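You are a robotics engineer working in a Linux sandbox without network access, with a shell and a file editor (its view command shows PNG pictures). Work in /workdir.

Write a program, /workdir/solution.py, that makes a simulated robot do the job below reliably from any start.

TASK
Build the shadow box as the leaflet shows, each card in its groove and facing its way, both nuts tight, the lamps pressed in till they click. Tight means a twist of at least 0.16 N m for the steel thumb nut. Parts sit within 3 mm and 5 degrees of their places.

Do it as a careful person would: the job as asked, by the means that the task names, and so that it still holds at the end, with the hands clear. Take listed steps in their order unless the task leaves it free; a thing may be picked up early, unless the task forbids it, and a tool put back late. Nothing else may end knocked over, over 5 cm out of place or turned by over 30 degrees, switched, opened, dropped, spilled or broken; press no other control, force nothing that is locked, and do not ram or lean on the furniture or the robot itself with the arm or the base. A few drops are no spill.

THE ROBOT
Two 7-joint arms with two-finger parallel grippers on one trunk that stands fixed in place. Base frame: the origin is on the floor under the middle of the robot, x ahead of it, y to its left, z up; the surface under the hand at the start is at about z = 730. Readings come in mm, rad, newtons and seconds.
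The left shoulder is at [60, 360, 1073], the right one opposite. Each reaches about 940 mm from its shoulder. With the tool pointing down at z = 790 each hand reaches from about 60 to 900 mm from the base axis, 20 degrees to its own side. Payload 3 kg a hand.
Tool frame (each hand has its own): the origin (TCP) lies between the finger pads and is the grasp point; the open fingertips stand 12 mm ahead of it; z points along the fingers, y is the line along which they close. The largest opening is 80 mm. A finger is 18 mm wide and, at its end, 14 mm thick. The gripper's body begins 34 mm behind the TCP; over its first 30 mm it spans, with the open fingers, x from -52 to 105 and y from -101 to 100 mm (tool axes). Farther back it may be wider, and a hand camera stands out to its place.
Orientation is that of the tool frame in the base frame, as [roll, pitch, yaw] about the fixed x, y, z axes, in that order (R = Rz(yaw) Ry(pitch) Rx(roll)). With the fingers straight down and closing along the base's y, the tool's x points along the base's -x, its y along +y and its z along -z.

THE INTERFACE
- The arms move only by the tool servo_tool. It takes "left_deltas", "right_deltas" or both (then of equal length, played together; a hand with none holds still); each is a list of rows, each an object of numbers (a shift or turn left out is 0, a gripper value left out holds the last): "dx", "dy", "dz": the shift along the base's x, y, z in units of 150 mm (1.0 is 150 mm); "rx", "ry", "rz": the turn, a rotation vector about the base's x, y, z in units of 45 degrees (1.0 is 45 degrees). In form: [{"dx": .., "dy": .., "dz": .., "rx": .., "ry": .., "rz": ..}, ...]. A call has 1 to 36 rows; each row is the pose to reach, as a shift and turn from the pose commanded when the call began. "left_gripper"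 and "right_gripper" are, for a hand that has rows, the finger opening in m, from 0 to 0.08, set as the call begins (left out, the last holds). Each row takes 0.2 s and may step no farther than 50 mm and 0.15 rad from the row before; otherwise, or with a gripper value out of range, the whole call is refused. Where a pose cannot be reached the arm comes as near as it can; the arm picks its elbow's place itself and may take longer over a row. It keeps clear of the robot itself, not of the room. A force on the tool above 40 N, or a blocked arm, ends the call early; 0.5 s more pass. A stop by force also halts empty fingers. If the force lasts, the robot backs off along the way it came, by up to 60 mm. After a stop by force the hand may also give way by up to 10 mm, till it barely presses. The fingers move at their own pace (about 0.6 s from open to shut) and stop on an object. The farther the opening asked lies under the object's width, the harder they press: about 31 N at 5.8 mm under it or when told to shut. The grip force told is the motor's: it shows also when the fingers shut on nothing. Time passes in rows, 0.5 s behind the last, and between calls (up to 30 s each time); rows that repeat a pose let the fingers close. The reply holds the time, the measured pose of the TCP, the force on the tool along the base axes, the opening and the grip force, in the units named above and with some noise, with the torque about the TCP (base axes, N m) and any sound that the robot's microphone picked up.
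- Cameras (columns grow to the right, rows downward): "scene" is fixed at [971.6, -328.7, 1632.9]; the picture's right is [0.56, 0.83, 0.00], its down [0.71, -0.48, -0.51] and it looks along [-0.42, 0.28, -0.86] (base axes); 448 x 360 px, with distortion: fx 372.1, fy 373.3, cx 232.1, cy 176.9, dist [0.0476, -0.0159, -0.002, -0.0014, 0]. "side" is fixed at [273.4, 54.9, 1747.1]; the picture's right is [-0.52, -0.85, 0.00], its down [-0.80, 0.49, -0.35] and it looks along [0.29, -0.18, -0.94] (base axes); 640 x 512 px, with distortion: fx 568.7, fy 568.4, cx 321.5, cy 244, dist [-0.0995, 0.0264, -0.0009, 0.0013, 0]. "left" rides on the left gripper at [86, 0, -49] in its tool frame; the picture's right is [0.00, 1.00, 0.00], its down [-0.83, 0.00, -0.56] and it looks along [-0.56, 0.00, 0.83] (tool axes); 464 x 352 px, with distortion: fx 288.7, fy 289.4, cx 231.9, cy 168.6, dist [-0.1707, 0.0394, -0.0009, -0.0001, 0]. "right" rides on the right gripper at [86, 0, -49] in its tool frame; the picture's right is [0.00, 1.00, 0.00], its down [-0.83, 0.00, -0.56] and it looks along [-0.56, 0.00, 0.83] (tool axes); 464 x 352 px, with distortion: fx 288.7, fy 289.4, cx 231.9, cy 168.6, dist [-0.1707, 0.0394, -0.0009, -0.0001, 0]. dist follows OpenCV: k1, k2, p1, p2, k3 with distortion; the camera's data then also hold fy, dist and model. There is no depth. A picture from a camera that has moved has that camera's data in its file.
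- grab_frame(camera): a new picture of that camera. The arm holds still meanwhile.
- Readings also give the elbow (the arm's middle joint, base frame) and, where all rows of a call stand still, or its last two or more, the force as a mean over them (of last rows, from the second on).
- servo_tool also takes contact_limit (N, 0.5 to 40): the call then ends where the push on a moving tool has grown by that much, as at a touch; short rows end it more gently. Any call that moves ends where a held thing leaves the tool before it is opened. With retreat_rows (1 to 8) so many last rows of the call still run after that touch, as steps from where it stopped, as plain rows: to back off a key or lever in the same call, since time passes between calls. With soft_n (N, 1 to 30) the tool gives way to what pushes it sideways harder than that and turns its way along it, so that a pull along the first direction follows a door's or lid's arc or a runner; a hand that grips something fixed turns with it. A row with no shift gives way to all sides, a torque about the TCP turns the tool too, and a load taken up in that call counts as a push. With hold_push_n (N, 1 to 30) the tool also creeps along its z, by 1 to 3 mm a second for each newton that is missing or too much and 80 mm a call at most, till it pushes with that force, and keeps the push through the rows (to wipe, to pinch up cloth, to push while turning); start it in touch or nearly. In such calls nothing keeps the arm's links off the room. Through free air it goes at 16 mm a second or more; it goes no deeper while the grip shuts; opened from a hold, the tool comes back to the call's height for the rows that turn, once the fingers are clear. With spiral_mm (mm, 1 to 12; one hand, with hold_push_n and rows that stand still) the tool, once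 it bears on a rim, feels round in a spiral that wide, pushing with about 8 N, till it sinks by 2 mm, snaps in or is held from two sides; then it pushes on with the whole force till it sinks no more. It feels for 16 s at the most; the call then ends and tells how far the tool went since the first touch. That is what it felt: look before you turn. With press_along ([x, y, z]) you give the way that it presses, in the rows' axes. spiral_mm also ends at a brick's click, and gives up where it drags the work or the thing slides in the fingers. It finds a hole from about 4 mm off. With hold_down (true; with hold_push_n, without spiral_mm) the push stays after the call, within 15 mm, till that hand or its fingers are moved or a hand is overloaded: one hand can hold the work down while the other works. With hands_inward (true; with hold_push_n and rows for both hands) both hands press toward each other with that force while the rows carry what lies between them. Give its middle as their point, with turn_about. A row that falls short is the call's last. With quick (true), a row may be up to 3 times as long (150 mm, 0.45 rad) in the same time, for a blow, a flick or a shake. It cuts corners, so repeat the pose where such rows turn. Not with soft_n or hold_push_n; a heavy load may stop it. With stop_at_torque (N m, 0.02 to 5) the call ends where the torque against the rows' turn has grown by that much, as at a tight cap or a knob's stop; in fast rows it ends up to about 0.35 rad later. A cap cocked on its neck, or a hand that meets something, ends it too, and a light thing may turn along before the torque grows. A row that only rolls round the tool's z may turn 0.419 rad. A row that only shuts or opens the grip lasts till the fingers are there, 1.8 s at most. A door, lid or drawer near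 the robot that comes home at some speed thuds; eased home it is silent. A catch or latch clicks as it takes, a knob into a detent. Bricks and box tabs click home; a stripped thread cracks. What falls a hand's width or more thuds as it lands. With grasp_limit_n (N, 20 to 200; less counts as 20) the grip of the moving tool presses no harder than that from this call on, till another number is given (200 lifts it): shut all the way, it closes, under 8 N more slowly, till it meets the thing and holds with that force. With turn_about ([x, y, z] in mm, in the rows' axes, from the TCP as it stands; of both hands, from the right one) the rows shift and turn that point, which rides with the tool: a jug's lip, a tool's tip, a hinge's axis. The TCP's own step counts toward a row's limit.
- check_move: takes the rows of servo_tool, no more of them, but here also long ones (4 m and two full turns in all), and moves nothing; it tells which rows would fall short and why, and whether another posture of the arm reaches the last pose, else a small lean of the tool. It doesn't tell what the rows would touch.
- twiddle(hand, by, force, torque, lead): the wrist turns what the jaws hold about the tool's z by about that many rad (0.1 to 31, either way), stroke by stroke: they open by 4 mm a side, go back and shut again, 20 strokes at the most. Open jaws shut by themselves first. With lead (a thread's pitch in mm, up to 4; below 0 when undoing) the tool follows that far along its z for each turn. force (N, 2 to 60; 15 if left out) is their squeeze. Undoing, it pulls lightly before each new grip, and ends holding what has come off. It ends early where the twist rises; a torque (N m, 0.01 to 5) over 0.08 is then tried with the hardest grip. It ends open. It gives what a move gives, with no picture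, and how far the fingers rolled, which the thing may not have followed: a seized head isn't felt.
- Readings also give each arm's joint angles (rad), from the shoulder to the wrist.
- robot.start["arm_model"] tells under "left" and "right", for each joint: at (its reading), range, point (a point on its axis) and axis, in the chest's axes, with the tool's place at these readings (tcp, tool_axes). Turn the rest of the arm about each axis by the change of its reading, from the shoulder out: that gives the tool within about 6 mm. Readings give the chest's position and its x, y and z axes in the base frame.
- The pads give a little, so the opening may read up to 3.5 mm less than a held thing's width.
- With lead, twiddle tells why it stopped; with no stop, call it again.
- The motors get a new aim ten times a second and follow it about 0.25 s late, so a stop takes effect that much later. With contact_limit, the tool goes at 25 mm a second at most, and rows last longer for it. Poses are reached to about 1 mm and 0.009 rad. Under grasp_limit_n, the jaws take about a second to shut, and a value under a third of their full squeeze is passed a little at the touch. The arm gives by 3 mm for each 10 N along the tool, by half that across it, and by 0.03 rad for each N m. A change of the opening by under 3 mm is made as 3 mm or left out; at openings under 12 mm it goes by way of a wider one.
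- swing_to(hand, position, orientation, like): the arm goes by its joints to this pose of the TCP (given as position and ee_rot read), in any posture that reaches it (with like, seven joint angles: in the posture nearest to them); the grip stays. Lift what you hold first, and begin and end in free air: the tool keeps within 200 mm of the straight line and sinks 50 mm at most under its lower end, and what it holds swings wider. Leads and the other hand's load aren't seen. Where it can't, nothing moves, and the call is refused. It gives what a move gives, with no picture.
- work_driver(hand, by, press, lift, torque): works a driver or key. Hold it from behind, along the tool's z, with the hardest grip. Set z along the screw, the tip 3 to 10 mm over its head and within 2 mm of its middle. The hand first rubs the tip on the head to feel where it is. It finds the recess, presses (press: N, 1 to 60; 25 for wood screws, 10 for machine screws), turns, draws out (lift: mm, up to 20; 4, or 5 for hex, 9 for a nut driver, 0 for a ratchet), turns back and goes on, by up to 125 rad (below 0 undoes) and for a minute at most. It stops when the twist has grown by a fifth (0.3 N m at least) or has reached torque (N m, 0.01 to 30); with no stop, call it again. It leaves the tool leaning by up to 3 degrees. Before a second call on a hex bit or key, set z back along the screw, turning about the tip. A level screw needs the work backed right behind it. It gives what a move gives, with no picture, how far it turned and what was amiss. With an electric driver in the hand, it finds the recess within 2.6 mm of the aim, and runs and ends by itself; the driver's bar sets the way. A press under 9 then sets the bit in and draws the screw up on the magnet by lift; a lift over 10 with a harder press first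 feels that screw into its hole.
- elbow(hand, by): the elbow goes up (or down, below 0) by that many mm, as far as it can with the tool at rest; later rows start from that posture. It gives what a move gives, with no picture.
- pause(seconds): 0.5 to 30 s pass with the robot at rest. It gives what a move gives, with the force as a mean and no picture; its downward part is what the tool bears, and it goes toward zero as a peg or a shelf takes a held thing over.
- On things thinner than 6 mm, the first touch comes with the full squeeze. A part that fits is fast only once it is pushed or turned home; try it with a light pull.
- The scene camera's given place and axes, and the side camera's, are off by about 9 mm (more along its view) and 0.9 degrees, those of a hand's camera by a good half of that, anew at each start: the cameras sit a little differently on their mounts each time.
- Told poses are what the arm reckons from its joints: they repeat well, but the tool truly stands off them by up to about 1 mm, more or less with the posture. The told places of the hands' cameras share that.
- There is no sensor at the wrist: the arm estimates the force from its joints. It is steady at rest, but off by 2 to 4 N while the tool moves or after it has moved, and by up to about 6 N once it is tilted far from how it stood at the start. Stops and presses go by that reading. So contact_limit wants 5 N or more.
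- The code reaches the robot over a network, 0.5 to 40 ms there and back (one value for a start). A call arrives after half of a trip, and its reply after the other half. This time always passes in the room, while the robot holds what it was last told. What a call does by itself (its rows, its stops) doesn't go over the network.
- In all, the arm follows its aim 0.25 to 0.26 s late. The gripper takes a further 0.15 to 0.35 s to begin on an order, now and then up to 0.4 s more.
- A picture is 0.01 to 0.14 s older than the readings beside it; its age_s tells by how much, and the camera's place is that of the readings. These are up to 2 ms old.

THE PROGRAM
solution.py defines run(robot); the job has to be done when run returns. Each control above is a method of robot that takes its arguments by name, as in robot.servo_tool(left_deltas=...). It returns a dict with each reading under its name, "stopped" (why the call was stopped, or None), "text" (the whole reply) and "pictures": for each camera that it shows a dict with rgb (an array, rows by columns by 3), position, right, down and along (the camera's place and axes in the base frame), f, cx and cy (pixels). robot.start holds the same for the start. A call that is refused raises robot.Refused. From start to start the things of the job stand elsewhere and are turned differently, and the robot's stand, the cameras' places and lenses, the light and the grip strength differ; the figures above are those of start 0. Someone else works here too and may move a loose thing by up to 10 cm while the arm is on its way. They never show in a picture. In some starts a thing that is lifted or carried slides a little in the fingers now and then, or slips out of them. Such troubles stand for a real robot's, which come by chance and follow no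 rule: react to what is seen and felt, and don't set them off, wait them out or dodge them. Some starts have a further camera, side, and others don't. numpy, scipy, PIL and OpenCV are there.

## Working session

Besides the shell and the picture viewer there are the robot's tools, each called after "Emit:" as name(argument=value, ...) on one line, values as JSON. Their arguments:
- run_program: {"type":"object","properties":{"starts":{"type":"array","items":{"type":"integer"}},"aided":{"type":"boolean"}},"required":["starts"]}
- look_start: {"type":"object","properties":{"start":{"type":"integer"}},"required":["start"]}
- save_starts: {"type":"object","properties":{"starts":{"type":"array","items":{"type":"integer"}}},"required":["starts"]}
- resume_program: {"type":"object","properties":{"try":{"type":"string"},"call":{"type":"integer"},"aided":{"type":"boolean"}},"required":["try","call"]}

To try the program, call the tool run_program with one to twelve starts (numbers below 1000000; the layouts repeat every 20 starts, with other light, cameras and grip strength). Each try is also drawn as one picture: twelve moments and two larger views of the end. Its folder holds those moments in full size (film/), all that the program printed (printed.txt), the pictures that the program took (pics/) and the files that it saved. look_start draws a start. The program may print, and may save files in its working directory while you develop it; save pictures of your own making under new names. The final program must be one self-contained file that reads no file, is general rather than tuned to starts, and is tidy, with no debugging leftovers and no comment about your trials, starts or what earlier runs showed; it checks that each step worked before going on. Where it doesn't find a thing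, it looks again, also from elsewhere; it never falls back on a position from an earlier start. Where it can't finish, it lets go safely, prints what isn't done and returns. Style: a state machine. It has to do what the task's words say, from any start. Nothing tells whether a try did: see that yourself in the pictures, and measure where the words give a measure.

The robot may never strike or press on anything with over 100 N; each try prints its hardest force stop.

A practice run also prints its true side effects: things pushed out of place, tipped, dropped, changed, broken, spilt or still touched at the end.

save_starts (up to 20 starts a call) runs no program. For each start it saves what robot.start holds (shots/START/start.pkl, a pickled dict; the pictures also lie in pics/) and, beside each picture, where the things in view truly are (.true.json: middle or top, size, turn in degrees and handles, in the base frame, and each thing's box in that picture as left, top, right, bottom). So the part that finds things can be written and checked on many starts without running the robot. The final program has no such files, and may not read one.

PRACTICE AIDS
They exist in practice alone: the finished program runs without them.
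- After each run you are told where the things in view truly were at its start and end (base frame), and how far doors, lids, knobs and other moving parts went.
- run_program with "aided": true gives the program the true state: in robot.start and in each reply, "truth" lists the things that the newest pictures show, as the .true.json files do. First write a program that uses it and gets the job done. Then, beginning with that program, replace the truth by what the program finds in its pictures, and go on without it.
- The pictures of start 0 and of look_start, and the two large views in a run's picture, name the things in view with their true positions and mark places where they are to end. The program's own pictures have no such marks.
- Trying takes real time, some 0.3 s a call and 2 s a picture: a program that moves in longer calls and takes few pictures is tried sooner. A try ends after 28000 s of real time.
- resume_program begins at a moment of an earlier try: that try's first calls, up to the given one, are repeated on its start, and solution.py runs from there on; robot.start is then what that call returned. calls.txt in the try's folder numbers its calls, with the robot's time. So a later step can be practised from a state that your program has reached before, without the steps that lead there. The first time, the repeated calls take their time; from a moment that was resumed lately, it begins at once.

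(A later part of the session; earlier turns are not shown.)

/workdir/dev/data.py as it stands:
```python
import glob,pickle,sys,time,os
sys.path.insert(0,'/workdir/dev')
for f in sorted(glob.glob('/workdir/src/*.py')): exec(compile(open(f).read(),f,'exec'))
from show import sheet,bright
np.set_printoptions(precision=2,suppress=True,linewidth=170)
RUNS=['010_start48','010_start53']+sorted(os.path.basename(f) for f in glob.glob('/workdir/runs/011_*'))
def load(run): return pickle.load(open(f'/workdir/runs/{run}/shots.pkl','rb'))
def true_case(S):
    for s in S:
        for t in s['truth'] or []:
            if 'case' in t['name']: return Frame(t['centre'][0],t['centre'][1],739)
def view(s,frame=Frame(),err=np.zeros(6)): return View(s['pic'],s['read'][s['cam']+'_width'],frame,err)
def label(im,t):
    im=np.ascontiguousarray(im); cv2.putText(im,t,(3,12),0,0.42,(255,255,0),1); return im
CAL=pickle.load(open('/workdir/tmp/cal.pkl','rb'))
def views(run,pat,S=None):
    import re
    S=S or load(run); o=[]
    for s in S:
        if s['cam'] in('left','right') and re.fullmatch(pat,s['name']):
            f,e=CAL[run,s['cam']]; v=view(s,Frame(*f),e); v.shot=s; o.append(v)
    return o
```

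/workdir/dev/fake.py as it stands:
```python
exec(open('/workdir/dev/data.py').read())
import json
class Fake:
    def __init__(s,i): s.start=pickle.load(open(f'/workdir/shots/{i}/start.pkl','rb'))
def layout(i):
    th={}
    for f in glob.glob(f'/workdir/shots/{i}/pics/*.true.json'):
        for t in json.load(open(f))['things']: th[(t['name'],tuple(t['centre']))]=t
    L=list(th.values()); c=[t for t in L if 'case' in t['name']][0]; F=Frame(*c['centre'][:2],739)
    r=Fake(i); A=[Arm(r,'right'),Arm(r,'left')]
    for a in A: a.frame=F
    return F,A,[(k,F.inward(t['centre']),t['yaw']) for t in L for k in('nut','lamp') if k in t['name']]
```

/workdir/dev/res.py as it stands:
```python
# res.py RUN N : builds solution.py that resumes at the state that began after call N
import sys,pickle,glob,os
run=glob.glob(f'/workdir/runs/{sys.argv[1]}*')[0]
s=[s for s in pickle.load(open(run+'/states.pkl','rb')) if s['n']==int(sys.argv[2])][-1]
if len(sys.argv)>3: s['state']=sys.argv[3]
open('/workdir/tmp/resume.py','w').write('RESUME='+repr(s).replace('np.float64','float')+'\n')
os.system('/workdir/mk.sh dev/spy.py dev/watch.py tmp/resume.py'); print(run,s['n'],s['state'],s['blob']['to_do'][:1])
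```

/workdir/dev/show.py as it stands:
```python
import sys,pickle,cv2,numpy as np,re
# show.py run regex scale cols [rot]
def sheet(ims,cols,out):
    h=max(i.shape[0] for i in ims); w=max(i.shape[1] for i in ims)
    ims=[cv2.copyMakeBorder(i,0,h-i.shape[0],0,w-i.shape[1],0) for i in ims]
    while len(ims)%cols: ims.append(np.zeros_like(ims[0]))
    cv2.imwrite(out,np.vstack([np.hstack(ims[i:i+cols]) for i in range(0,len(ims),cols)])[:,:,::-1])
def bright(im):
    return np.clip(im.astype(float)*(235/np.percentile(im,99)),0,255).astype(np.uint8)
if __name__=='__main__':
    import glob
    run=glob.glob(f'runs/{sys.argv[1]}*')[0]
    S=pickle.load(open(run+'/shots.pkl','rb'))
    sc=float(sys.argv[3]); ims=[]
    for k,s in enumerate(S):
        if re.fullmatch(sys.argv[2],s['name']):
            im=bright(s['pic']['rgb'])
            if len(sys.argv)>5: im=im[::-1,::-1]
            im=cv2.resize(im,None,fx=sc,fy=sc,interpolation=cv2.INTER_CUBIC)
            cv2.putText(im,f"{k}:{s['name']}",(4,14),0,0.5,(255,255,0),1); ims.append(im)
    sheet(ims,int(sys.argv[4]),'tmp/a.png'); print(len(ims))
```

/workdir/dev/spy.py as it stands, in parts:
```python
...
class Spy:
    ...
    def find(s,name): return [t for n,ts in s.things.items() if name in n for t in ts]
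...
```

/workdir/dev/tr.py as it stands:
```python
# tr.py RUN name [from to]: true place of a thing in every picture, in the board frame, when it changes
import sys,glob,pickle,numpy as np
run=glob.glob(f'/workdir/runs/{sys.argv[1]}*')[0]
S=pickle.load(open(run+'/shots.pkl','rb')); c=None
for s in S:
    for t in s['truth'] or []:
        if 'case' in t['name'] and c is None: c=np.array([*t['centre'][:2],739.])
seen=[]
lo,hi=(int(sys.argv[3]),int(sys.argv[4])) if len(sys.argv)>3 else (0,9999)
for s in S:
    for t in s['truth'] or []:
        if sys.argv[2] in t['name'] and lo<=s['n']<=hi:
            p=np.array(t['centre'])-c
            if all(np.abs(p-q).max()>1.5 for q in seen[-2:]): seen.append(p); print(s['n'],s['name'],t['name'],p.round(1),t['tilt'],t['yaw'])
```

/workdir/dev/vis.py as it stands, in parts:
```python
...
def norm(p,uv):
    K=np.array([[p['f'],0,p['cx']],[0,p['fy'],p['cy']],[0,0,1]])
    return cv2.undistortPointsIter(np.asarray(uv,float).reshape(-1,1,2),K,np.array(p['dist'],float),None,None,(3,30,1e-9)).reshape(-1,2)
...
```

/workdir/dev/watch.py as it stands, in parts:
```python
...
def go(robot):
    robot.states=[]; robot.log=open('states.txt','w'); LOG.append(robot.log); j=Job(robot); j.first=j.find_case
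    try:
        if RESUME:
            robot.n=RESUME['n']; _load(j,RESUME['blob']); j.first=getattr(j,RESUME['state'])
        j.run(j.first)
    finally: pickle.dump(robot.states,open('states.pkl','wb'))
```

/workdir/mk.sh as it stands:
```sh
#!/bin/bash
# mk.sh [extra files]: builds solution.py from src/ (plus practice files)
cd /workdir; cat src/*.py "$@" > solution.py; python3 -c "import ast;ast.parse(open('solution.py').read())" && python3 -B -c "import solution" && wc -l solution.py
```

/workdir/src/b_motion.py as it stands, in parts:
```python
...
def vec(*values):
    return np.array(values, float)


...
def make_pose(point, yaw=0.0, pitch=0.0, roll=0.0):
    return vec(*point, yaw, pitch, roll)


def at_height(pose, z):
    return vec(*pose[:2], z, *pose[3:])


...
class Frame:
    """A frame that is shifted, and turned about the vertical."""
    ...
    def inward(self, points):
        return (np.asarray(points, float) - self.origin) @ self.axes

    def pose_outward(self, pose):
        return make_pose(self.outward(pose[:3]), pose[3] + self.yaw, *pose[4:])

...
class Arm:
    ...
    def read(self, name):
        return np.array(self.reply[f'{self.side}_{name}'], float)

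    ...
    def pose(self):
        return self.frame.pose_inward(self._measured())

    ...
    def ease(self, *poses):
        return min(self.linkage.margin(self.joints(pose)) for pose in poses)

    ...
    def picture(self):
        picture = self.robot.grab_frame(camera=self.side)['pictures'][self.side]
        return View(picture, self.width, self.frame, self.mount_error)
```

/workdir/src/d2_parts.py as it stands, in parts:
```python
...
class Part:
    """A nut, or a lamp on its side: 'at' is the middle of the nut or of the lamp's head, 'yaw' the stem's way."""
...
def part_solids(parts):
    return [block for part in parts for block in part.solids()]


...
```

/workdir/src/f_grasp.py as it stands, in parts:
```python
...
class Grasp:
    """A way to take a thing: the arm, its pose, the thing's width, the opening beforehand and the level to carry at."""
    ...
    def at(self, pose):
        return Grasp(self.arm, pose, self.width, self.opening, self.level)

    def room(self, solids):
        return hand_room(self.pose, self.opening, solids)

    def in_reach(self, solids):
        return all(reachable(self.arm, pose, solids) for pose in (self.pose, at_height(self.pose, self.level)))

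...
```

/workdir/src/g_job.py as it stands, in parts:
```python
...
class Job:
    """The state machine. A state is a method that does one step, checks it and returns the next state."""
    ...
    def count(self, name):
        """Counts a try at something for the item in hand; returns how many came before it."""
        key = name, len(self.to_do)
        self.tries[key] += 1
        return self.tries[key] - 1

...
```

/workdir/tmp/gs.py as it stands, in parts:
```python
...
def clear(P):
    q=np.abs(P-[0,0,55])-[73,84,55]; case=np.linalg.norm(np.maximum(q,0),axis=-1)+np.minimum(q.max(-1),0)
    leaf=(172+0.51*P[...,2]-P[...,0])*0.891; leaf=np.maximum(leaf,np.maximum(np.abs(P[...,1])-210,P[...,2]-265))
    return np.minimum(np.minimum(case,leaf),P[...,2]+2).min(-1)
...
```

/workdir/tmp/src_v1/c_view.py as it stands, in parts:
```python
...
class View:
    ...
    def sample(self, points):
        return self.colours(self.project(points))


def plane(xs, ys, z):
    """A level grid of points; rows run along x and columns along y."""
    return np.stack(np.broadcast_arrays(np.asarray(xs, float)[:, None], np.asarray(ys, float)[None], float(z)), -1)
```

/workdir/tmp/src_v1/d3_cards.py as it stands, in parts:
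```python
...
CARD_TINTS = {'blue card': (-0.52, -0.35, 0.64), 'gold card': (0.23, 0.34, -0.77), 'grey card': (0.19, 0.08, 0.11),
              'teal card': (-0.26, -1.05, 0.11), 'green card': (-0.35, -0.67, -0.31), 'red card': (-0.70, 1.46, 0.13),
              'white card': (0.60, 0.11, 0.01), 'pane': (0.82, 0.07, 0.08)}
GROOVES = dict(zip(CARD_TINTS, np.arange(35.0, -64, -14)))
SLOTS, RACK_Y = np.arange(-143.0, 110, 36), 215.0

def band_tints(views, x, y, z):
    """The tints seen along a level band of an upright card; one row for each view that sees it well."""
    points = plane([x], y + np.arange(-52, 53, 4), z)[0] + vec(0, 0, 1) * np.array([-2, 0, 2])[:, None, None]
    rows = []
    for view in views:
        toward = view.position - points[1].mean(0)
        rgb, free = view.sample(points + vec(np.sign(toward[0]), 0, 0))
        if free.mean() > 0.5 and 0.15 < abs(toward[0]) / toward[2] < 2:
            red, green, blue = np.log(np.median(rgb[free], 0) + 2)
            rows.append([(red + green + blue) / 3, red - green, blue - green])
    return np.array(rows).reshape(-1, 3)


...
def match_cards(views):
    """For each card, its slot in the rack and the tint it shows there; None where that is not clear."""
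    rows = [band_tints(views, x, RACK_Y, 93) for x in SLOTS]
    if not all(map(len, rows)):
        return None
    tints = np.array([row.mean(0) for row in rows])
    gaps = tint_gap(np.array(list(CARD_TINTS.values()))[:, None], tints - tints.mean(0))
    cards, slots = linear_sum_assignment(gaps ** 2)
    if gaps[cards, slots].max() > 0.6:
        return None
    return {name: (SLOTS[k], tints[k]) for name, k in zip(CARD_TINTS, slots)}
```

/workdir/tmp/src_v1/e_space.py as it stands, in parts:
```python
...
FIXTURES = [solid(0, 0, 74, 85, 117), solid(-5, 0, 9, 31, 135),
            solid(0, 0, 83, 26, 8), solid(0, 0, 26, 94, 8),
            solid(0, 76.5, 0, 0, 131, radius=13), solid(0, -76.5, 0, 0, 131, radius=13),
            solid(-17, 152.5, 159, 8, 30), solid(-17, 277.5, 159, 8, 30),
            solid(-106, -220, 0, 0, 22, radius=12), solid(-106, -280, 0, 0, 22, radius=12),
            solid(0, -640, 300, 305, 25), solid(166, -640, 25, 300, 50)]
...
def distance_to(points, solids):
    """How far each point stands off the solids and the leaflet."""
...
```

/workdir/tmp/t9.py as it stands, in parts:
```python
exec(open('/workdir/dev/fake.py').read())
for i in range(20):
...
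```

```bash
cd /workdir && grep -E 'TROUBLE|tint|_card |force on|edges' runs/016_start113/states.txt | sed -n 1,48p | cut -c1-150 | grep -v check_card; for c in blue gold teal green; do python3 dev/tr.py 016_start113 "$c scene"; done
```

```text
   > edges [538.8  -5.3 739. ] 0.36 [-0.6  2.1  0.7 -0.5  7.9  1.7] 0.98
   > edges [539.4  -5.1 739. ] -0.14 [ 2.   1.8  3.1 -4.1  5.3  7.5] 0.97
      91 servo r t153.9 [614.4, -166.6, 841.6] w2.0 F[0.6, 0.1, 0.9]  stopped in row 13 (right hand): the force on the tool changed by as much as was 
179 t319 real592 take_card ['blue card']
   > TROUBLE take_card the left arm stopped: stopped in row 3 (left hand): the held thing left the tool; the commanded pose is now the measured one
   > tint blue card left 103 [[3.819999933242798, 0.2800000011920929, -0.44999998807907104]] [3.359999895095825, -0.4300000071525574, 0.56999999284744
   > tint blue card left 93 [[3.509999990463257, -0.3700000047683716, 0.5199999809265137]] [3.359999895095825, -0.4300000071525574, 0.5699999928474426
   > edges [539.5  -4.7 738.8] -0.23 [ 2.   1.8  3.1 -4.1  5.3  7.5] 0.98
201 t361 real645 take_card ['blue card']
208 t378 real672 insert_card ['blue card']
      210 servo l t382.7 [573.9, -4.5, 938.5] w2.0 F[-1.4, 0.2, -1.3]  stopped in row 5 (left hand): the force on the tool changed by as much as was a
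   > TROUBLE insert_card the card does not go into its groove
      212 servo l t387.2 [646.6, 210.2, 857.9] w2.0 F[0.2, -0.7, -3.9]  stopped in row 5 (left hand): the force on the tool changed by as much as was 
      214 servo l t389.5 [647.2, 210.0, 858.1] w2.0 F[-2.4, -2.0, -0.9]  stopped in row 3 (left hand): the force on the tool changed by as much as was
      216 servo l t393.0 [645.5, 210.3, 831.2] w2.0 F[0.2, 0.8, 0.3]  stopped in row 7 (left hand): the force on the tool changed by as much as was as
   > tint blue card left 103 [[4.059999942779541, 0.23000000417232513, -0.3400000035762787]] [3.359999895095825, -0.4300000071525574, 0.56999999284744
   > tint blue card left 93 [[3.569999933242798, -0.33000001311302185, 0.49000000953674316]] [3.359999895095825, -0.4300000071525574, 0.56999999284744
   > edges [539.4  -4.4 740.5] -0.1 [ 2.   1.8  3.1 -4.1  5.3  7.5] 0.7
234 t420 real750 take_card ['blue card']
241 t437 real776 insert_card ['blue card']
   > tint blue card left 103 [[3.369999885559082, -0.4099999964237213, 0.5600000023841858]] [3.359999895095825, -0.4300000071525574, 0.569999992847442
247 t449 real810 take_card ['gold card']
252 t458 real830 insert_card ['gold card']
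   > tint gold card left 103 [[4.130000114440918, 0.2800000011920929, -0.8199999928474426]] [4.199999809265137, 0.20000000298023224, -0.62999999523162
258 t470 real857 take_card ['grey card']
263 t480 real877 insert_card ['grey card']
   > tint grey card left 103 [[4.199999809265137, -0.029999999329447746, 0.05999999865889549]] [4.070000171661377, -0.019999999552965164, 0.0399999991
269 t492 real909 take_card ['teal card']
   > TROUBLE take_card the left arm stopped: stopped in row 3 (left hand): the held thing left the tool; the commanded pose is now the measured one
   > tint teal card left 103 [[3.8399999141693115, -0.009999999776482582, -0.0]] [3.6600000858306885, -1.0299999713897705, 0.05999999865889549] [1.02]
   > tint teal card left 93 [[3.8399999141693115, -0.9200000166893005, 0.05000000074505806]] [3.6600000858306885, -1.0299999713897705, 0.0599999986588
   > edges [539.6  -5.3 739.1] 0.02 [ 2.   1.8  3.1 -4.1  5.3  7.5] 0.84
292 t530 real957 take_card ['teal card']
298 t542 real981 insert_card ['teal card']
      300 servo r t546.2 [531.8, -4.5, 937.4] w2.0 F[1.2, 0.5, -0.3]  stopped in row 5 (right hand): the force on the tool changed by as much as was a
   > TROUBLE insert_card the card does not go into its groove
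   > tint teal card right 103 [[3.869999885559082, 0.009999999776482582, -0.019999999552965164]] [3.6600000858306885, -1.0299999713897705, 0.059999998
   > tint teal card right 93 [[3.509999990463257, -0.8999999761581421, -0.019999999552965164]] [3.6600000858306885, -1.0299999713897705, 0.05999999865
   > edges [539.5  -5.3 738.8] 0.04 [ 2.   1.8  3.1 -4.1  5.3  7.5] 0.97
318 t574 real1039 take_card ['teal card']
323 t584 real1065 insert_card ['teal card']
4 find_case_bluecard blue scene card [109. 215.  50.] 0 -90.0
247 check_card_bluecard blue scene card [35. -1. 60.] 0 -90.0
4 find_case_bluecard gold scene card [  1. 215.  50.] 0 -90.0
258 check_card_goldcard gold scene card [21.  0. 60.] 0 -90.0
4 find_case_bluecard teal scene card [-35. 215.  50.] 0 -90.0
329 check_card_tealcard teal scene card [-7.  0. 60.] 0 -90.0
4 find_case_bluecard green scene card [ 73. 215.  50.] 0 -90.0
```

```bash
cd /workdir && grep -E 'TROUBLE|tint|_card |force on' runs/016_start113/states.txt | sed -n 42,54p | cut -c1-170 | sed 's/\(\.[0-9][0-9]\)[0-9]*/\1/g'; sed -n '/^201 /,/^234 /p' runs/016_start113/states.txt | head -24 | cut -c1-110; python3 dev/res.py 016_start113 201; cat > tmp/x.py <<'E'
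_ic=Job.insert_card
def _ic2(self):
    a=self.held.arm
    def show(tag):
        a.picture(); n=self.to_do[0].split()[0]
        print(tag,n,a.side,a.pose,[(np.array(t['centre'])-a.read('position'),t['tilt'],t['yaw']) for t in self.robot.find(n+' scene')])
    show('lifted')
    self.go(a,at_height(self.case.pose_outward(vec(GROOVES[self.to_do[0]], 0, 125, *self.held.pose[3:])),214)); show('over')
    try: return _ic(self)
    except Trouble: show('failed'); raise
_ic2.__name__='insert_card'; Job.insert_card=_ic2
_ch=Job.choose
Job.choose=lambda self: None if self.to_do[0]=='red card' else _ch(self)
E
./mk.sh dev/spy.py dev/watch.py tmp/resume.py tmp/x.py
```

```text
323 t584 real1065 insert_card ['teal card']
327 t593 real1095 check_card ['teal card']
   > tint teal card right 103 [[3.47, -1.12, -0.02]] [3.66, -1.02, 0.05] [0.14]
329 t596 real1099 take_card ['green card']
335 t610 real1125 insert_card ['green card']
      337 servo l t614.1 [517.8, -5.1, 938.2] w2.0 F[1.0, -0.2, -1.7]  stopped in row 5 (left hand): the force on the tool changed by as much as was asked; the commanded 
   > TROUBLE insert_card the card does not go into its groove
      339 servo l t618.7 [610.4, 209.5, 857.9] w2.0 F[2.1, 0.5, -1.9]  stopped in row 5 (left hand): the force on the tool changed by as much as was asked; the commanded 
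343 t625 real1172 check_card ['green card']
   > tint green card left 103 [[3.22, -0.18, 0.07]] [3.52, -0.64, -0.31] [0.61]
   > tint green card left 93 [[3.63, -0.67, -0.34]] [3.52, -0.64, -0.31] [0.04]
358 t648 real1201 take_card ['green card']
365 t665 real1233 insert_card ['green card']
201 t361 real645 take_card ['blue card']
   > take left [109. 215.  92. -90.   0.   0.] w 2 o 20 room -20.0
      202 servo r t366.4 [453.2, -495.9, 1093.9] w79.9 F[0.3, 1.0, -0.3]  
      203 servo r t367.2 [450.1, -520.4, 1099.7] w79.9 F[0.1, 0.7, -0.9]  
      204 servo l t372.7 [646.1, 210.2, 861.7] w20.0 F[0.1, -0.2, -1.1]  
      205 servo l t374.5 [646.2, 210.2, 831.1] w20.0 F[-0.3, 0.9, -0.6]  
      206 servo l t376.2 [646.3, 210.3, 831.0] w2.0 F[1.3, -0.3, -1.0]  
      207 servo l t377.4 [646.4, 210.4, 860.8] w2.0 F[0.2, -0.1, -3.4]  
      208 servo l t378.5 [645.7, 210.5, 975.0] w2.0 F[-1.1, -1.9, -1.8]  
208 t378 real672 insert_card ['blue card']
      209 servo l t381.1 [573.2, -4.7, 953.6] w2.0 F[1.3, -1.0, -0.1]  
      210 servo l t382.7 [573.9, -4.5, 938.5] w2.0 F[-1.4, 0.2, -1.3]  stopped in row 5 (left hand): the force
   > TROUBLE insert_card the card does not go into its groove
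   > down [109. 215.  92. -90.   0.   0.]
      211 servo l t385.6 [646.2, 209.9, 873.8] w2.0 F[-0.1, 0.7, -1.0]  
      212 servo l t387.2 [646.6, 210.2, 857.9] w2.0 F[0.2, -0.7, -3.9]  stopped in row 5 (left hand): the forc
      213 servo l t388.4 [647.7, 210.5, 862.5] w2.0 F[-0.8, -1.7, -2.9]  
      214 servo l t389.5 [647.2, 210.0, 858.1] w2.0 F[-2.4, -2.0, -0.9]  stopped in row 3 (left hand): the for
      215 servo l t390.7 [645.1, 210.7, 862.8] w2.0 F[0.3, 0.6, -2.1]  
      216 servo l t393.0 [645.5, 210.3, 831.2] w2.0 F[0.2, 0.8, 0.3]  stopped in row 7 (left hand): the force 
      217 servo l t394.7 [645.5, 210.2, 831.2] w20.0 F[-0.4, 0.4, -0.1]  
      218 servo l t395.9 [644.9, 210.7, 924.1] w20.0 F[-0.9, 0.4, -2.5]  
218 t396 real723 check_card ['blue card']
      219 servo l t398.9 [528.5, -36.1, 935.9] w79.9 F[-1.8, 0.2, -0.9]  
1583 solution.py
/workdir/runs/016_start113 201 take_card ['blue card']
1596 solution.py
```

Emit:
resume_program(try="runs/016_start113", call=201, aided=true)

```text
start 113: the program ran to its end; ended at 651 s after 172 calls; force stops 0; side effects: none; picture: runs/017_start113/film.png
truly, at the start (base frame, mm): clear pane middle [575.0, 210.0, 789.0], turned -90.0 degrees; white scene card middle [467.0, 210.0, 789.0], turned -90.0 degrees; red scene card middle [395.0, 210.0, 789.0], turned -90.0 degrees; green scene card middle [611.0, 210.0, 789.0], turned -90.0 degrees; teal scene card middle [503.0, 210.0, 789.0], turned -90.0 degrees; grey scene card middle [431.0, 210.0, 789.0], turned -90.0 degrees; gold scene card middle [539.0, 210.0, 789.0], turned -90.0 degrees; blue scene card middle [647.0, 210.0, 789.0], turned -90.0 degrees; shadow box lid middle [598.0, -220.0, 751.0], turned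 -90.0 degrees; steel thumb nut middle [372.0, -208.0, 745.0], turned -16.0 degrees; push-in lamp middle [464.0, -231.0, 750.0], turned -105.0 degrees; steel thumb nut middle [671.0, 90.0, 745.0], turned 172.0 degrees; push-in lamp middle [643.0, -62.0, 750.0], turned 71.0 degrees; shadow box case middle [538.0, -5.0, 803.0], turned -90.0 degrees; shadow box project board middle [627.0, -5.0, 749.0], turned -90.0 degrees; orange peg stamp middle [704.0, -362.0, 758.0], turned -90.0 degrees
truly, at the end (base frame, mm): clear pane middle [575.0, 210.0, 789.0], turned -90.0 degrees; white scene card middle [467.0, 210.0, 789.0], turned -90.0 degrees; red scene card middle [395.0, 206.0, 789.0], turned -90.0 degrees; green scene card middle [517.0, -6.0, 799.0], turned -90.0 degrees; teal scene card middle [532.0, -6.0, 799.0], turned -90.0 degrees; grey scene card middle [545.0, -5.0, 799.0], turned -90.0 degrees; gold scene card middle [560.0, -6.0, 799.0], turned -90.0 degrees; blue scene card middle [574.0, -5.0, 799.0], turned -90.0 degrees; shadow box lid middle [599.0, -256.0, 751.0], turned 0.0 degrees; steel thumb nut middle [372.0, -208.0, 745.0], turned -16.0 degrees; push-in lamp middle [462.0, -230.0, 750.0], turned 165.0 degrees; steel thumb nut middle [560.0, -158.0, 745.0], turned -143.0 degrees; push-in lamp middle [542.0, -120.0, 750.0], turned 0.0 degrees; shadow box case middle [538.0, -5.0, 803.0], turned -90.0 degrees; shadow box project board middle [627.0, -5.0, 749.0], turned -90.0 degrees; folded green t-shirt middle [518.0, -518.0, 744.0], turned -91.0 degrees
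lifted blue left [108.6 214.9 236.9 -90.1   0.2   0.3] [(array([  0. ,  -1.2, -41.9]), 0, -90.0)]
over blue left [ 34.6   0.1 214.7 -89.9  -0.1   0.3] [(array([  0.6,  -2. , -41.7]), 0, -89.0)]
failed blue left [ 35.3   0.4 200.8 -89.9  -0.1   0.2] [(array([ -0.1,  -1.3, -41.8]), 0, -90.0)]
insert_card: the card does not go into its groove
lifted blue left [109.5 214.5 235.2 -89.9   0.1  -0.2] [(array([  0.1,   0.1, -42.2]), 0, -89.0)]
over blue left [ 35.7  -0.9 214.3 -90.2   0.2  -0.1] [(array([  0.5,   0. , -42.3]), 0, -90.0)]
failed blue left [ 35.7  -0.8 198.6 -90.2   0.3  -0.3] [(array([ -0.5,  -0.1, -41.6]), 0, -90.0)]
insert_card: the card does not go into its groove
lifted blue left [108.7 215.5 234.4 -90.1  -0.4  -0.1] [(array([ -0.1,   0.2, -43.4]), 0, -90.0)]
over blue left [ 35.6  -1.4 213.9 -89.9   0.    0.1] [(array([  0.6,   0.5, -43.9]), 0, -90.0)]
failed blue left [ 35.3  -1.  200.4 -89.9  -0.1   0.1] [(array([ -0.1,   0.1, -43.4]), 0, -90.0)]
insert_card: the card does not go into its groove
lifted blue left [109.1 215.2 236.1 -90.1   0.3  -0.1] [(array([ -0.5,   1.5, -41.1]), 1, -90.0)]
over blue left [ 35.4  -0.3 214.7 -90.1   0.2   0. ] [(array([ -0.2,   1.4, -40.7]), 1, -90.0)]
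lifted gold left [  1.  214.8 236.1 -90.2   0.3  -0.1] [(array([ -0.4,   0.5, -42.1]), 0, -90.0)]
over gold left [ 21.8  -0.5 214.5 -90.2   0.2   0.1] [(array([  0.4,   0.7, -42.5]), 0, -90.0)]
lifted grey left [-107.2  215.4  236.1  -90.3    0.3   -0.1] [(array([ -0.2,   0.6, -42.1]), 0, -90.0)]
over grey left [  7.8  -0.6 214.  -90.3   0.3  -0.1] [(array([  0.4,   0.9, -42. ]), 0, -90.0)]
lifted teal left [-35.1 215.6 236.8 -89.9   0.4  -0. ] [(array([  0.7,   0. , -41.8]), 0, -89.0)]
over teal left [ -6.3  -0.7 214.5 -89.9   0.3   0. ] [(array([ -0.5,   0.1, -41.5]), 0, -90.0)]
lifted green left [ 72.3 216.  235.7 -89.8   0.2  -0.1] [(array([  0.3,  -0.1, -41.7]), 0, -90.0)]
over green left [-20.1  -0.1 213.9 -89.9   0.1  -0. ] [(array([  0.3,  -0.4, -41.9]), 0, -90.0)]
Not done: red card, white card, pane, lid, right nut, left nut, left lamp, right lamp
```

```bash
cd /workdir; grep -E '> take|> down|TROUBLE|> parts' runs/016_start118/states.txt | sed -n '17,36p' | cut -c1-170; echo; grep -h '> cards' runs/016*/states.txt | cut -c1-150 | sed 's/.*\] \[/[/'; grep -h -E '> take .* w (25|22|40|9.5)' runs/016*/states.txt | awk '{print $3}' | sort | uniq -c; grep -h '> top' runs/016*/states.txt | awk '{print $(NF-1),$NF}' | sort | awk '{a[$1]=a[$1]" "$2} END{for(k in a) print k,a[k]}'; python3 dev/show.py 016_start100 'read_rack.*' 1.3 3
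```

```text
   > parts 1 [('nut', -5.0, -136.8, 0, 0.99), ('nut', -97.8, -82.6, 0, 0.97), ('lamp', -176.0, -14.5, -1, 0.79), ('lamp', -137.5, -127.8, -92, 0.75), ('lamp', -139.2, -17
   > take right [  -5.  -138.    16.6   90.   -24.     0. ] w 25 o 37 room 19.0
   > down [  61.2 -215.3   16.6  165.   -24.     0. ]
   > parts 1 [('nut', 59.0, -214.2, 0, 1.0)]
   > take right [  59.  -214.2   14.    60.     0.     0. ] w 25 o 37 room 38.0
   > parts 1 [('lamp', -176.5, -14.8, 0, 0.85), ('lamp', -137.5, -128.0, -94, 0.79), ('nut', -98.4, -82.7, 0, 0.76)]
   > take right [-178.6  -14.8   16.8  180.    45.     0. ] w 22 o 34 room 15.2
   > down [  60.5 -217.    16.8  -75.    45.     0. ]
   > parts 1 [('nut', -97.4, -82.6, 0, 0.88), ('lamp', -136.2, -128.0, -94, 0.85)]
   > take right [-136.2 -128.    14.    86.5    0.     0. ] w 22 o 34.0 room 17.5
   > down [ 100. -170.   14.  -15.    0.    0.]
   > parts 1 [('nut', -98.1, -82.4, 0, 1.0)]
   > take right [-100.4  -82.7   16.6  190.    50.     0. ] w 25 o 37 room 3.8
   > TROUBLE move_part there is no free place for the nut
   > down [-100.4  -82.7   16.6  190.    50.     0. ]
   > parts 5 [('nut', -99.0, -82.0, 0, 0.85), ('lamp', 99.2, -170.8, 165, 0.83), ('lamp', 57.8, -214.8, 105, 0.82)]
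   > parts 1 [('nut', -98.2, -82.0, 0, 1.0)]
   > take right [-100.5  -82.4   16.6  190.    50.     0. ] w 25 o 37 room 4.0
   > TROUBLE move_part there is no free place for the nut
   > down [-100.5  -82.4   16.6  190.    50.     0. ]

[0.02, 0.04, 0.03, 0.02, 0.02, 0.15, 0.01, 0.02]
[0.05, 0.03, 0.02, 0.1, 0.05, 0.13, 0.02, 0.01]
[0.02, 0.06, 0.01, 0.05, 0.04, 0.11, 0.01, 0.01]
[0.03, 0.02, 0.02, 0.06, 0.02, 0.08, 0.02, 0.02]
[0.04, 0.14, 0.04, 0.09, 0.1, 0.29, 0.05, 0.06]
[0.02, 0.02, 0.01, 0.05, 0.03, 0.07, 0.02, 0.01]
[0.02, 0.04, 0.04, 0.05, 0.02, 0.15, 0.05, 0.06]
[0.04, 0.09, 0.04, 0.04, 0.01, 0.27, 0.04, 0.05]
[0.06, 0.19, 0.08, 0.07, 0.05, 0.22, 0.08, 0.08]
[0.01, 0.06, 0.03, 0.01, 0.02, 0.05, 0.04, 0.03]
[0.01, 0.05, 0.01, 0.01, 0.04, 0.08, 0.02, 0.01]
[0.03, 0.04, 0.03, 0.03, 0.04, 0.07, 0.01, 0.02]
      1 left
     85 right
137.0  138.08 138.12 138.13 138.13 138.32 138.35 138.36 138.36 138.38 138.42 138.45 138.48 138.58 138.72 138.79 138.87 138.89 139.27
135.0  134.63 134.88 135.12 135.12 135.25 135.26 135.28 135.49 135.87 136.24 None
130.0  129.83 129.98 130.03 130.05 130.08 130.12 130.12 130.12 130.16 130.16 130.18 130.22 130.25 130.28 130.39 130.49 130.77 130.97 131.14
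3
```

View /workdir/tmp/a.png

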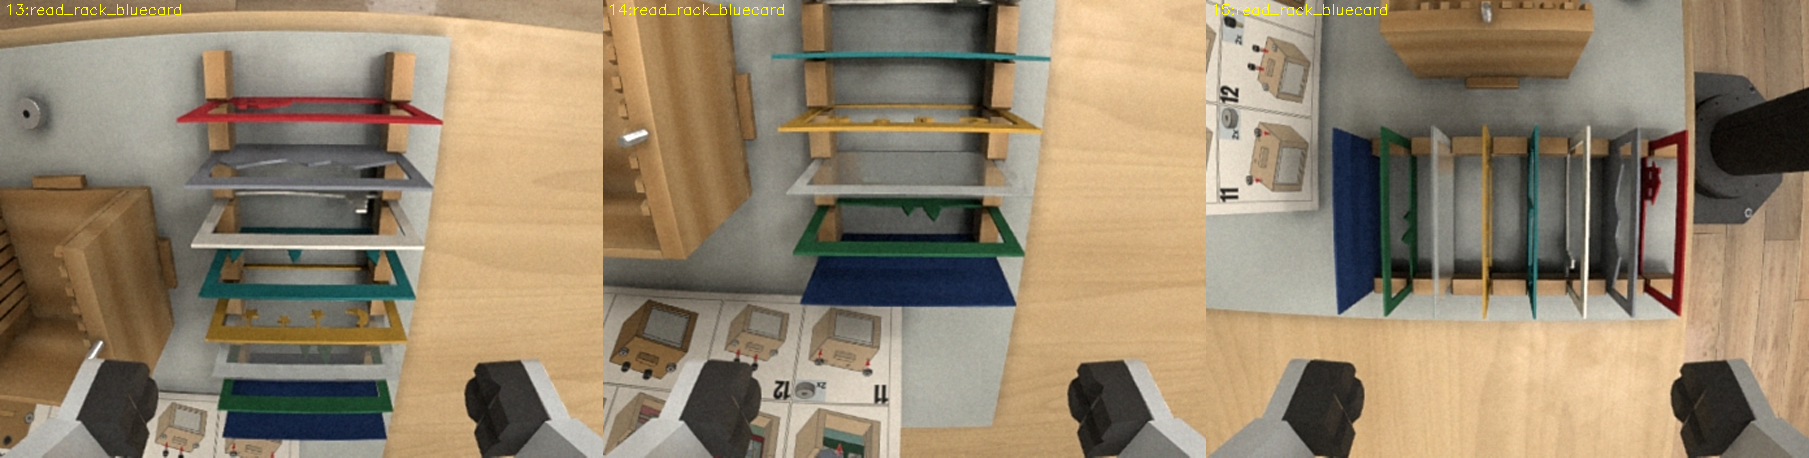

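```bash
cd /workdir && cat > tmp/t10.py <<'E'
exec(open('/workdir/dev/fake.py').read())
F,A,T=layout(18)
g=Grasp(A[0],vec(-100.4,-82.7,16.6,190,50,0),25,37); p=Part('nut',vec(-98.1,-82.4))
solids=FIXTURES+part_solids([Part('lamp',vec(99.2,-170.8),165),Part('lamp',vec(57.8,-214.8),105)])
for x,y in ((10,-215),(100,-260),(10,-260),(10,-170)):
  o=[]
  for yaw in range(-180,180,30):
    r=g.at(make_pose(vec(x,y,16.6),yaw,50)); o.append(f"{yaw}:{r.room(solids):.0f}/{A[0].ease(r.pose):.2f}/{int(r.in_reach(solids))}")
  print(x,y,round(distance_to(vec(x,y,0),solids)),*o)
import re
for f in sorted(glob.glob('runs/016*/states.pkl')):
    c=pickle.load(open(f,'rb'))[-1]['blob']['cards']; print(np.round(np.subtract(c['pane'][1],c['white card'][1]),2),end=' ')
E
python3 tmp/t10.py; grep -h -E '> take .* w (25|22|40|9.5)' runs/016*/states.txt | sed 's/.*take//' | tr -d '[]' | awk '$NF<10' | sort -u | cut -c1-90
```

```text
10 -215 35 -180:9/-0.64/0 -150:8/-2.55/0 -120:2/0.55/1 -90:2/0.69/1 -60:1/0.88/1 -30:1/1.02/1 0:1/0.96/1 30:-7/0.97/1 60:-27/1.03/0 90:-19/0.83/0 120:-27/0.65/0 150:-13/0.53/1
100 -260 48 -180:-2/-0.45/0 -150:-2/-2.40/0 -120:-15/0.81/1 -90:-6/0.98/1 -60:-5/0.93/1 -30:-9/0.81/1 0:-12/0.75/0 30:-38/0.78/0 60:-21/0.89/1 90:-9/1.02/1 120:-8/0.85/1 150:-8/0.64/1
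10 -260 51 -180:-2/-0.69/0 -150:-2/-2.53/0 -120:-5/0.56/1 -90:-6/0.70/1 -60:-5/0.90/1 -30:-2/1.02/1 0:-2/0.97/1 30:-9/0.99/1 60:-8/0.98/1 90:-6/0.77/0 120:1/0.61/1 150:4/0.50/1
10 -170 41 -180:-18/0.15/1 -150:2/-0.61/0 -120:7/-2.42/0 -90:1/0.69/1 -60:-8/0.88/1 -30:-10/1.01/1 0:-18/0.94/1 30:-45/0.94/0 60:-50/1.00/0 90:-44/0.91/0 120:-43/0.71/0 150:-48/0.58/0
[ 0.22 -0.05  0.08] [ 0.26 -0.04  0.06] [ 0.2  -0.05  0.06] [ 0.23 -0.04  0.06] [-0.13 -0.04  0.03] [ 0.3  -0.03  0.06] [ 0.1  -0.06  0.06] [ 0.11 -0.05  0.06] [-0.07 -0.03  0.03] [ 0.27 -0.04  0.08] [ 0.14 -0.05  0.07] [ 0.21 -0.05  0.06]  left -110.6  -64.2   16.6 -156.    50.     0.  w 22 o 41.5 room 9.1
 right   12.5 -214.3   16.8  -15.    45.     0.  w 22 o 34 room 9.7
 right   62.8 -216.8   16.8  -16.    45.     0.  w 22 o 34 room 8.2
 right  -48.5 -228.7   16.8  -44.    45.     0.  w 22 o 34 room 5.7
 right  -54.3 -116.8   16.9  100.   -32.     0.  w 25 o 37 room 3.5
 right  -59.3 -135.5   15.6   40.   -12.     0.  w 25 o 37 room 9.6
 right  -73.1 -266.6   15.6  167.5  -12.     0.  w 22 o 41.5 room 5.9
 right  -88.9 -262.9   14.    62.5    0.     0.  w 40 o 50 room 9.1
 right -100.4  -82.7   16.6  190.    50.     0.  w 25 o 37 room 3.8
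 right -100.5  -82.4   16.6  190.    50.     0.  w 25 o 37 room 4.0
 right -101.2  -81.7   16.6  190.    50.     0.  w 25 o 37 room 4.6
 right -101.3  -81.2   16.6  190.    50.     0.  w 25 o 37 room 4.7
 right -101.3  -82.7   16.6  190.    50.     0.  w 25 o 37 room 4.7
 right -101.4  -81.1   16.6  190.    50.     0.  w 25 o 37 room 4.9
 right -101.6  -82.7   16.6  190.    50.     0.  w 25 o 37 room 5.1
 right -101.7  -81.6   16.6  190.    50.     0.  w 25 o 37 room 5.1
 right -101.7  -81.8   16.6  190.    50.     0.  w 25 o 37 room 5.1
 right -102.   -83.    16.6  190.    50.     0.  w 25 o 37 room 5.5
 right -105.     8.8   16.6  180.    50.     0.  w 40 o 50 room 7.8
 right -111.1   -4.2   16.6  180.    50.     0.  w 25 o 37 room 9.1
 right -112.3  -84.9   16.6  190.    50.     0.  w 25 o 37 room 9.1
 right -116.3   45.3   16.6  207.5   50.     0.  w 9.5 o 22.75 room 6.4
 right -117.5   46.1   16.6  207.5   50.     0.  w 9.5 o 22.75 room 7.6
 right -118.9   82.5   16.8  200.    45.     0.  w 25 o 37 room 5.9
 right -131.    35.2   14.     0.     0.     0.  w 25 o 37 room 5.0
 right -142.  -107.3   15.6   42.    12.     0.  w 22 o 34.0 room 7.2
```

```bash
cd /workdir && cat > dev/ev.py <<'E'
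# ev.py RUNPREFIX: troubles of each run with the parts seen before and after
import sys,glob,re
for run in sorted(glob.glob(f'/workdir/runs/{sys.argv[1]}*')):
    L=open(run+'/states.txt').read().split('\n'); n=0
    for i,l in enumerate(L):
        if 'TROUBLE' in l and n<3 and not re.search('groove|free place',l):
            n+=1
            b=[x for x in L[:i] if '> parts' in x]; a=[x for x in L[i:] if '> parts' in x]; t=[x for x in L[max(0,i-9):i] if '> take' in x]
            P=lambda x: re.findall(r"'(\w+)', ([-\d.]+), ([-\d.]+)",x)
            b5=[x for x in b if not 'parts 1 ' in x]
            known=P(b[-1])+P(b5[-1]) if b5 else []
            new=[p for p in (P(a[0]) if a else []) if all(abs(float(p[1])-float(q[1]))+abs(float(p[2])-float(q[2]))>8 for q in known)]
            print(run[-9:],l[12:70],'|',t and t[-1][11:42],'-> new',new)
E
python3 dev/ev.py 016; python3 dev/tr.py 016_start116 lid;  python3 dev/tr.py 016_start101 lid; grep -A12 ' place_lid' runs/016_start101/states.txt | cut -c1-260 | head -8; grep edges runs/016_start101/states.txt
```

```text
_start101  place_lid the lid does not go over the studs | [] -> new []
_start101  take_part the lamp is not where it was | [] -> new []
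_start102  take_part the fingers stand 0.0 mm apart on a thing of 25 | ight [-162.5 -205.4   16.6    0 -> new [('nut', '-84.7', '-145.5')]
_start104  take_part the fingers stand 0.0 mm apart on a thing of 25 | ight [  60.9 -216.1   14.    60 -> new [('nut', '115.6', '-240.4')]
_start105  take_part the lamp is not where it was | [] -> new []
_start105  take_part the fingers stand 0.0 mm apart on a thing of 22 | ight [  59.  -211.6   16.8  -16 -> new [('lamp', '-4.5', '-168.2')]
_start106  take_part the fingers met something on their way down | ight [-117.5   46.1   16.6  207 -> new []
_start111  take_part the fingers stand 0.0 mm apart on a thing of 22 | ight [-157.7 -183.3   16.6   75 -> new [('lamp', '-142.5', '-107.8')]
_start113  take_card the left arm stopped: stopped in row 3 (left ha | eft [109. 215.  92. -90.   0.   -> new []
_start113  take_card the left arm stopped: stopped in row 3 (left ha | eft [-35. 215.  92. -90.   0.   -> new []
_start114  take_part the fingers stand 0.0 mm apart on a thing of 22 | ight [  66.8 -215.3   16.8  -74 -> new [('lamp', '41.8', '-139.8')]
_start116  move_lid the fingers met something on their way down | ight [  54.9 -214.7   20.    89 -> new []
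4 find_case_bluecard shadow box lid [  60. -215.   12.] 0 -90.0
76 survey_bluecard shadow box lid [  90. -211.   12.] 0 -90.0
97 rake_bluecard shadow box lid [  59. -251.   12.] 0 0.0
237 read_sockets_rightnut shadow box lid [ -1.  -1. 123.] 0 -90.0
4 find_case_bluecard shadow box lid [  60. -215.   12.] 0 -90.0
213 read_sockets_rightnut shadow box lid [  1.   0. 123.] 0 -90.0
176 t298 real555 place_lid ['lid']
      177 servo r t300.9 [485.2, -54.3, 899.2] w15.6 F[-1.4, -0.7, -2.5]  
      178 servo r t302.5 [485.2, -54.5, 887.5] w15.6 F[-1.1, -0.9, -0.3]  stopped in row 6 (right hand): the force on the tool changed by as much as was asked; the commanded pose now lies on the row's line, as far along as the tool got
      179 servo r t307.6 [486.8, -57.1, 878.9] w15.6 F[-0.8, -0.4, 0.2]  stopped in row 6 (right hand): it sank and bears again, or is held from two sides; the commanded pose is now the measured one
      180 servo r t308.6 [486.7, -57.1, 878.9] w15.6 F[-1.3, -0.4, 0.7]  stopped in row 3 (right hand): the force on the tool changed by as much as was asked; the commanded pose now lies on the row's line, as far along as the tool got
   > TROUBLE place_lid the lid does not go over the studs
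   > down [  54.3 -215.3   20.    90.     0.     0. ]
      181 servo r t311.4 [543.1, -269.5, 800.9] w15.6 F[-1.3, 0.6, -1.2]  
   > edges [488.4 -55.3 739.9] -0.12 [ 3.1  3.1 -9.1 -1.9  5.8  5.6] 0.98
   > edges [488.8 -54.7 738.7] 0.04 [ -0.9   1.2  -6.2 -14.1  -0.    1. ] 0.97
   > edges [489.4 -54.8 738.3] 0.07 [ -0.9   1.2  -6.2 -14.1  -0.    1. ] 0.99
   > edges [489.3 -54.9 738.6] -0.03 [ -0.9   1.2  -6.2 -14.1  -0.    1. ] 0.98
```

```bash
cd /workdir && python3 - <<'E'
p='src/d3_cards.py'; s=open(p).read()
def rep(a,b):
    global s
    assert s.count(a)==1,a
    s=s.replace(a,b)
rep("'white card': (0.60, 0.11, 0.01), 'pane': (0.82, 0.07, 0.08)}","'white card': (0.70, 0.11, 0.01), 'pane': (0.70, 0.07, 0.08)}")
rep("def band_tints(",'''class Card:
    """A card's place in the rack and the tint it shows there."""

    def __init__(self, x, tint):
        self.x, self.y, self.tint, self.handled = x, RACK_Y, tint, False


def band_tints(''')
rep('''"""For each card, its slot in the rack and the tint it shows there; None where that is not clear."""''','''"""The cards in the rack by their names; None where they cannot be told apart."""''')
rep('''    return {name: (SLOTS[k], tints[k]) for name, k in zip(CARD_TINTS, slots)}
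''','''    return {name: Card(SLOTS[k], tints[k]) for name, k in zip(CARD_TINTS, slots)}


def card_middle(view, x, y):
    """Where a card stands along its slot, from the two ends of its plain top bar."""
    ys = y + np.arange(-110, 110.1, 0.5)
    face = x + np.sign(view.position[0] - x)
    rgb, free = view.sample(np.concatenate([plane([face], ys, z) for z in (91, 93, 95, 97)]))
    slope = ndimage.gaussian_filter1d(np.log(rgb + 4), 2, 1, order=1).mean(0)
    edge = np.sqrt(np.linalg.norm(slope, axis=-1)) * ndimage.minimum_filter1d(free.all(0), 13)
    inside = ndimage.maximum_filter1d(edge, 250)
    return ys[136 + (edge[:-272] + edge[272:] - inside[136:-136]).argmax()]
''')
open(p,'w').write(s)
E
cat > tmp/t11.py <<'E'
exec(open('/workdir/dev/data.py').read())
for f in sorted(glob.glob('runs/016*/states.pkl')):
    run=f.split('/')[1]; b=pickle.load(open(f,'rb'))[-1]['blob']; S=load(run)
    def V(s):
        fr,e=b['arms'][0 if s['cam']=='right' else 1]; return view(s,Frame(*fr),vec(*e))
    vs=[V(s) for s in S if s['name'].startswith('read_rack')]
    C=match_cards(vs); o=[]
    for n,c in C.items():
        for v in vs:
            t=v.position-vec(c.x,215,93)
            if 0.2<abs(t[0])/t[2]<0.7 and abs(t[1])<30: o.append(f"{n[:3]}{card_middle(v,c.x,215)-215:+.1f}")
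    print(run[-3:],[c.x for c in C.values()]==[109,1,-107,-35,73,-143,-71,37],*o)
    F=true_case(S); o=[]
    for s in S:
        if s['name'].startswith('check_card'):
            v=V(s)
            if v.position[1]>150:
                n=s['name'].split('_')[-1][:-4]; c=C[n+' card']; t=[t for t in s['truth'] if n+' scene' in t['name']][0]
                o.append(f"{n}{s['cam'][0]} {card_middle(v,c.x,215):.1f}/{F.inward(t['centre'])[1]:.0f}")
    if o: print('    ',*o)
E
python3 tmp/t11.py
```

```text
100 True blu-0.5 gre-0.5 gre-42.0 gre-0.5 tea+0.0 gre-1.0 gre-0.5 red-42.0 red-0.5 whi+0.0 whi-0.5 pan+0.0
     redl 213.0/211 redr 209.0/210 redr 203.0/204 redr 200.0/201 redr 198.5/200 redr 197.5/199 redr 195.5/196 redr 192.0/193 redr 189.5/191
101 True blu-0.5 blu-0.5 gre-0.5 gre-42.0 gre-1.0 tea-0.5 gre-0.5 gre-1.0 red-42.0 red+0.5 whi-0.5 pan-1.0
102 True blu+0.0 blu-1.5 gre-0.5 gre-42.0 gre-1.0 tea+0.0 gre-0.5 gre-0.5 red-42.0 red-2.5 whi-0.5 whi-1.5 pan+1.0
104 True blu+0.0 gre+0.0 gre-42.0 gre-0.5 tea-0.5 gre-0.5 gre-0.5 red-42.0 red-0.5 whi-0.5 pan-0.5 pan-0.5
105 True blu-2.5 gre-1.0 gre-42.0 gre-1.0 gre-1.0 gre-3.0 red-42.0 red-1.0 whi-0.5 pan+0.5 pan-1.0
106 True blu+0.5 gol+0.0 gre-0.5 gre-42.0 gre+0.5 gre+0.0 gre+0.5 red-42.0 red+0.5 whi-1.5 pan-1.0
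110 True blu-0.5 blu-2.5 gre-0.5 gre-42.0 gre+0.0 tea+0.0 gre-0.5 gre-0.5 red-42.0 red-2.0 whi+0.0 whi-42.0 pan-0.5 pan+0.0
111 True blu-1.5 blu+0.5 gre-0.5 gre-42.0 gre-0.5 tea-0.5 gre-1.5 gre-1.0 red-42.0 red+0.0 whi-0.5 whi-1.0 pan-0.5
113 True blu-1.0 blu+1.0 gre-1.0 gre-42.0 gre+1.0 tea+0.0 gre-1.5 gre-0.5 red-42.0 red+1.0 whi+0.0 whi-0.5 pan+1.5
     bluel 213.0/214 bluel 214.0/214 teall 215.5/215 tealr 214.0/215 greenl 213.5/214 redl 211.5/210 redr 207.5/209 redr 205.5/207 redr 205.0/207 redr 205.0/207 redr 204.5/206 redr 202.0/204 redr 224.5/153 redr 189.5/153
114 True blu-1.0 gre-0.5 gre-42.0 gre-0.5 tea-0.5 gre-0.5 gre-1.0 red-42.0 red-0.5 whi-1.0 whi-0.5 pan+0.0
116 True blu-1.0 gre+0.0 gre-42.0 gre-1.0 tea+0.0 gre-0.5 gre-1.0 red-42.0 red-0.5 whi-0.5 pan+0.0
118 True blu-0.5 gre+0.0 gre-42.0 gre-0.5 tea-0.5 gre+0.0 gre-0.5 red-42.0 red+0.0 whi-1.0 pan+0.0
```

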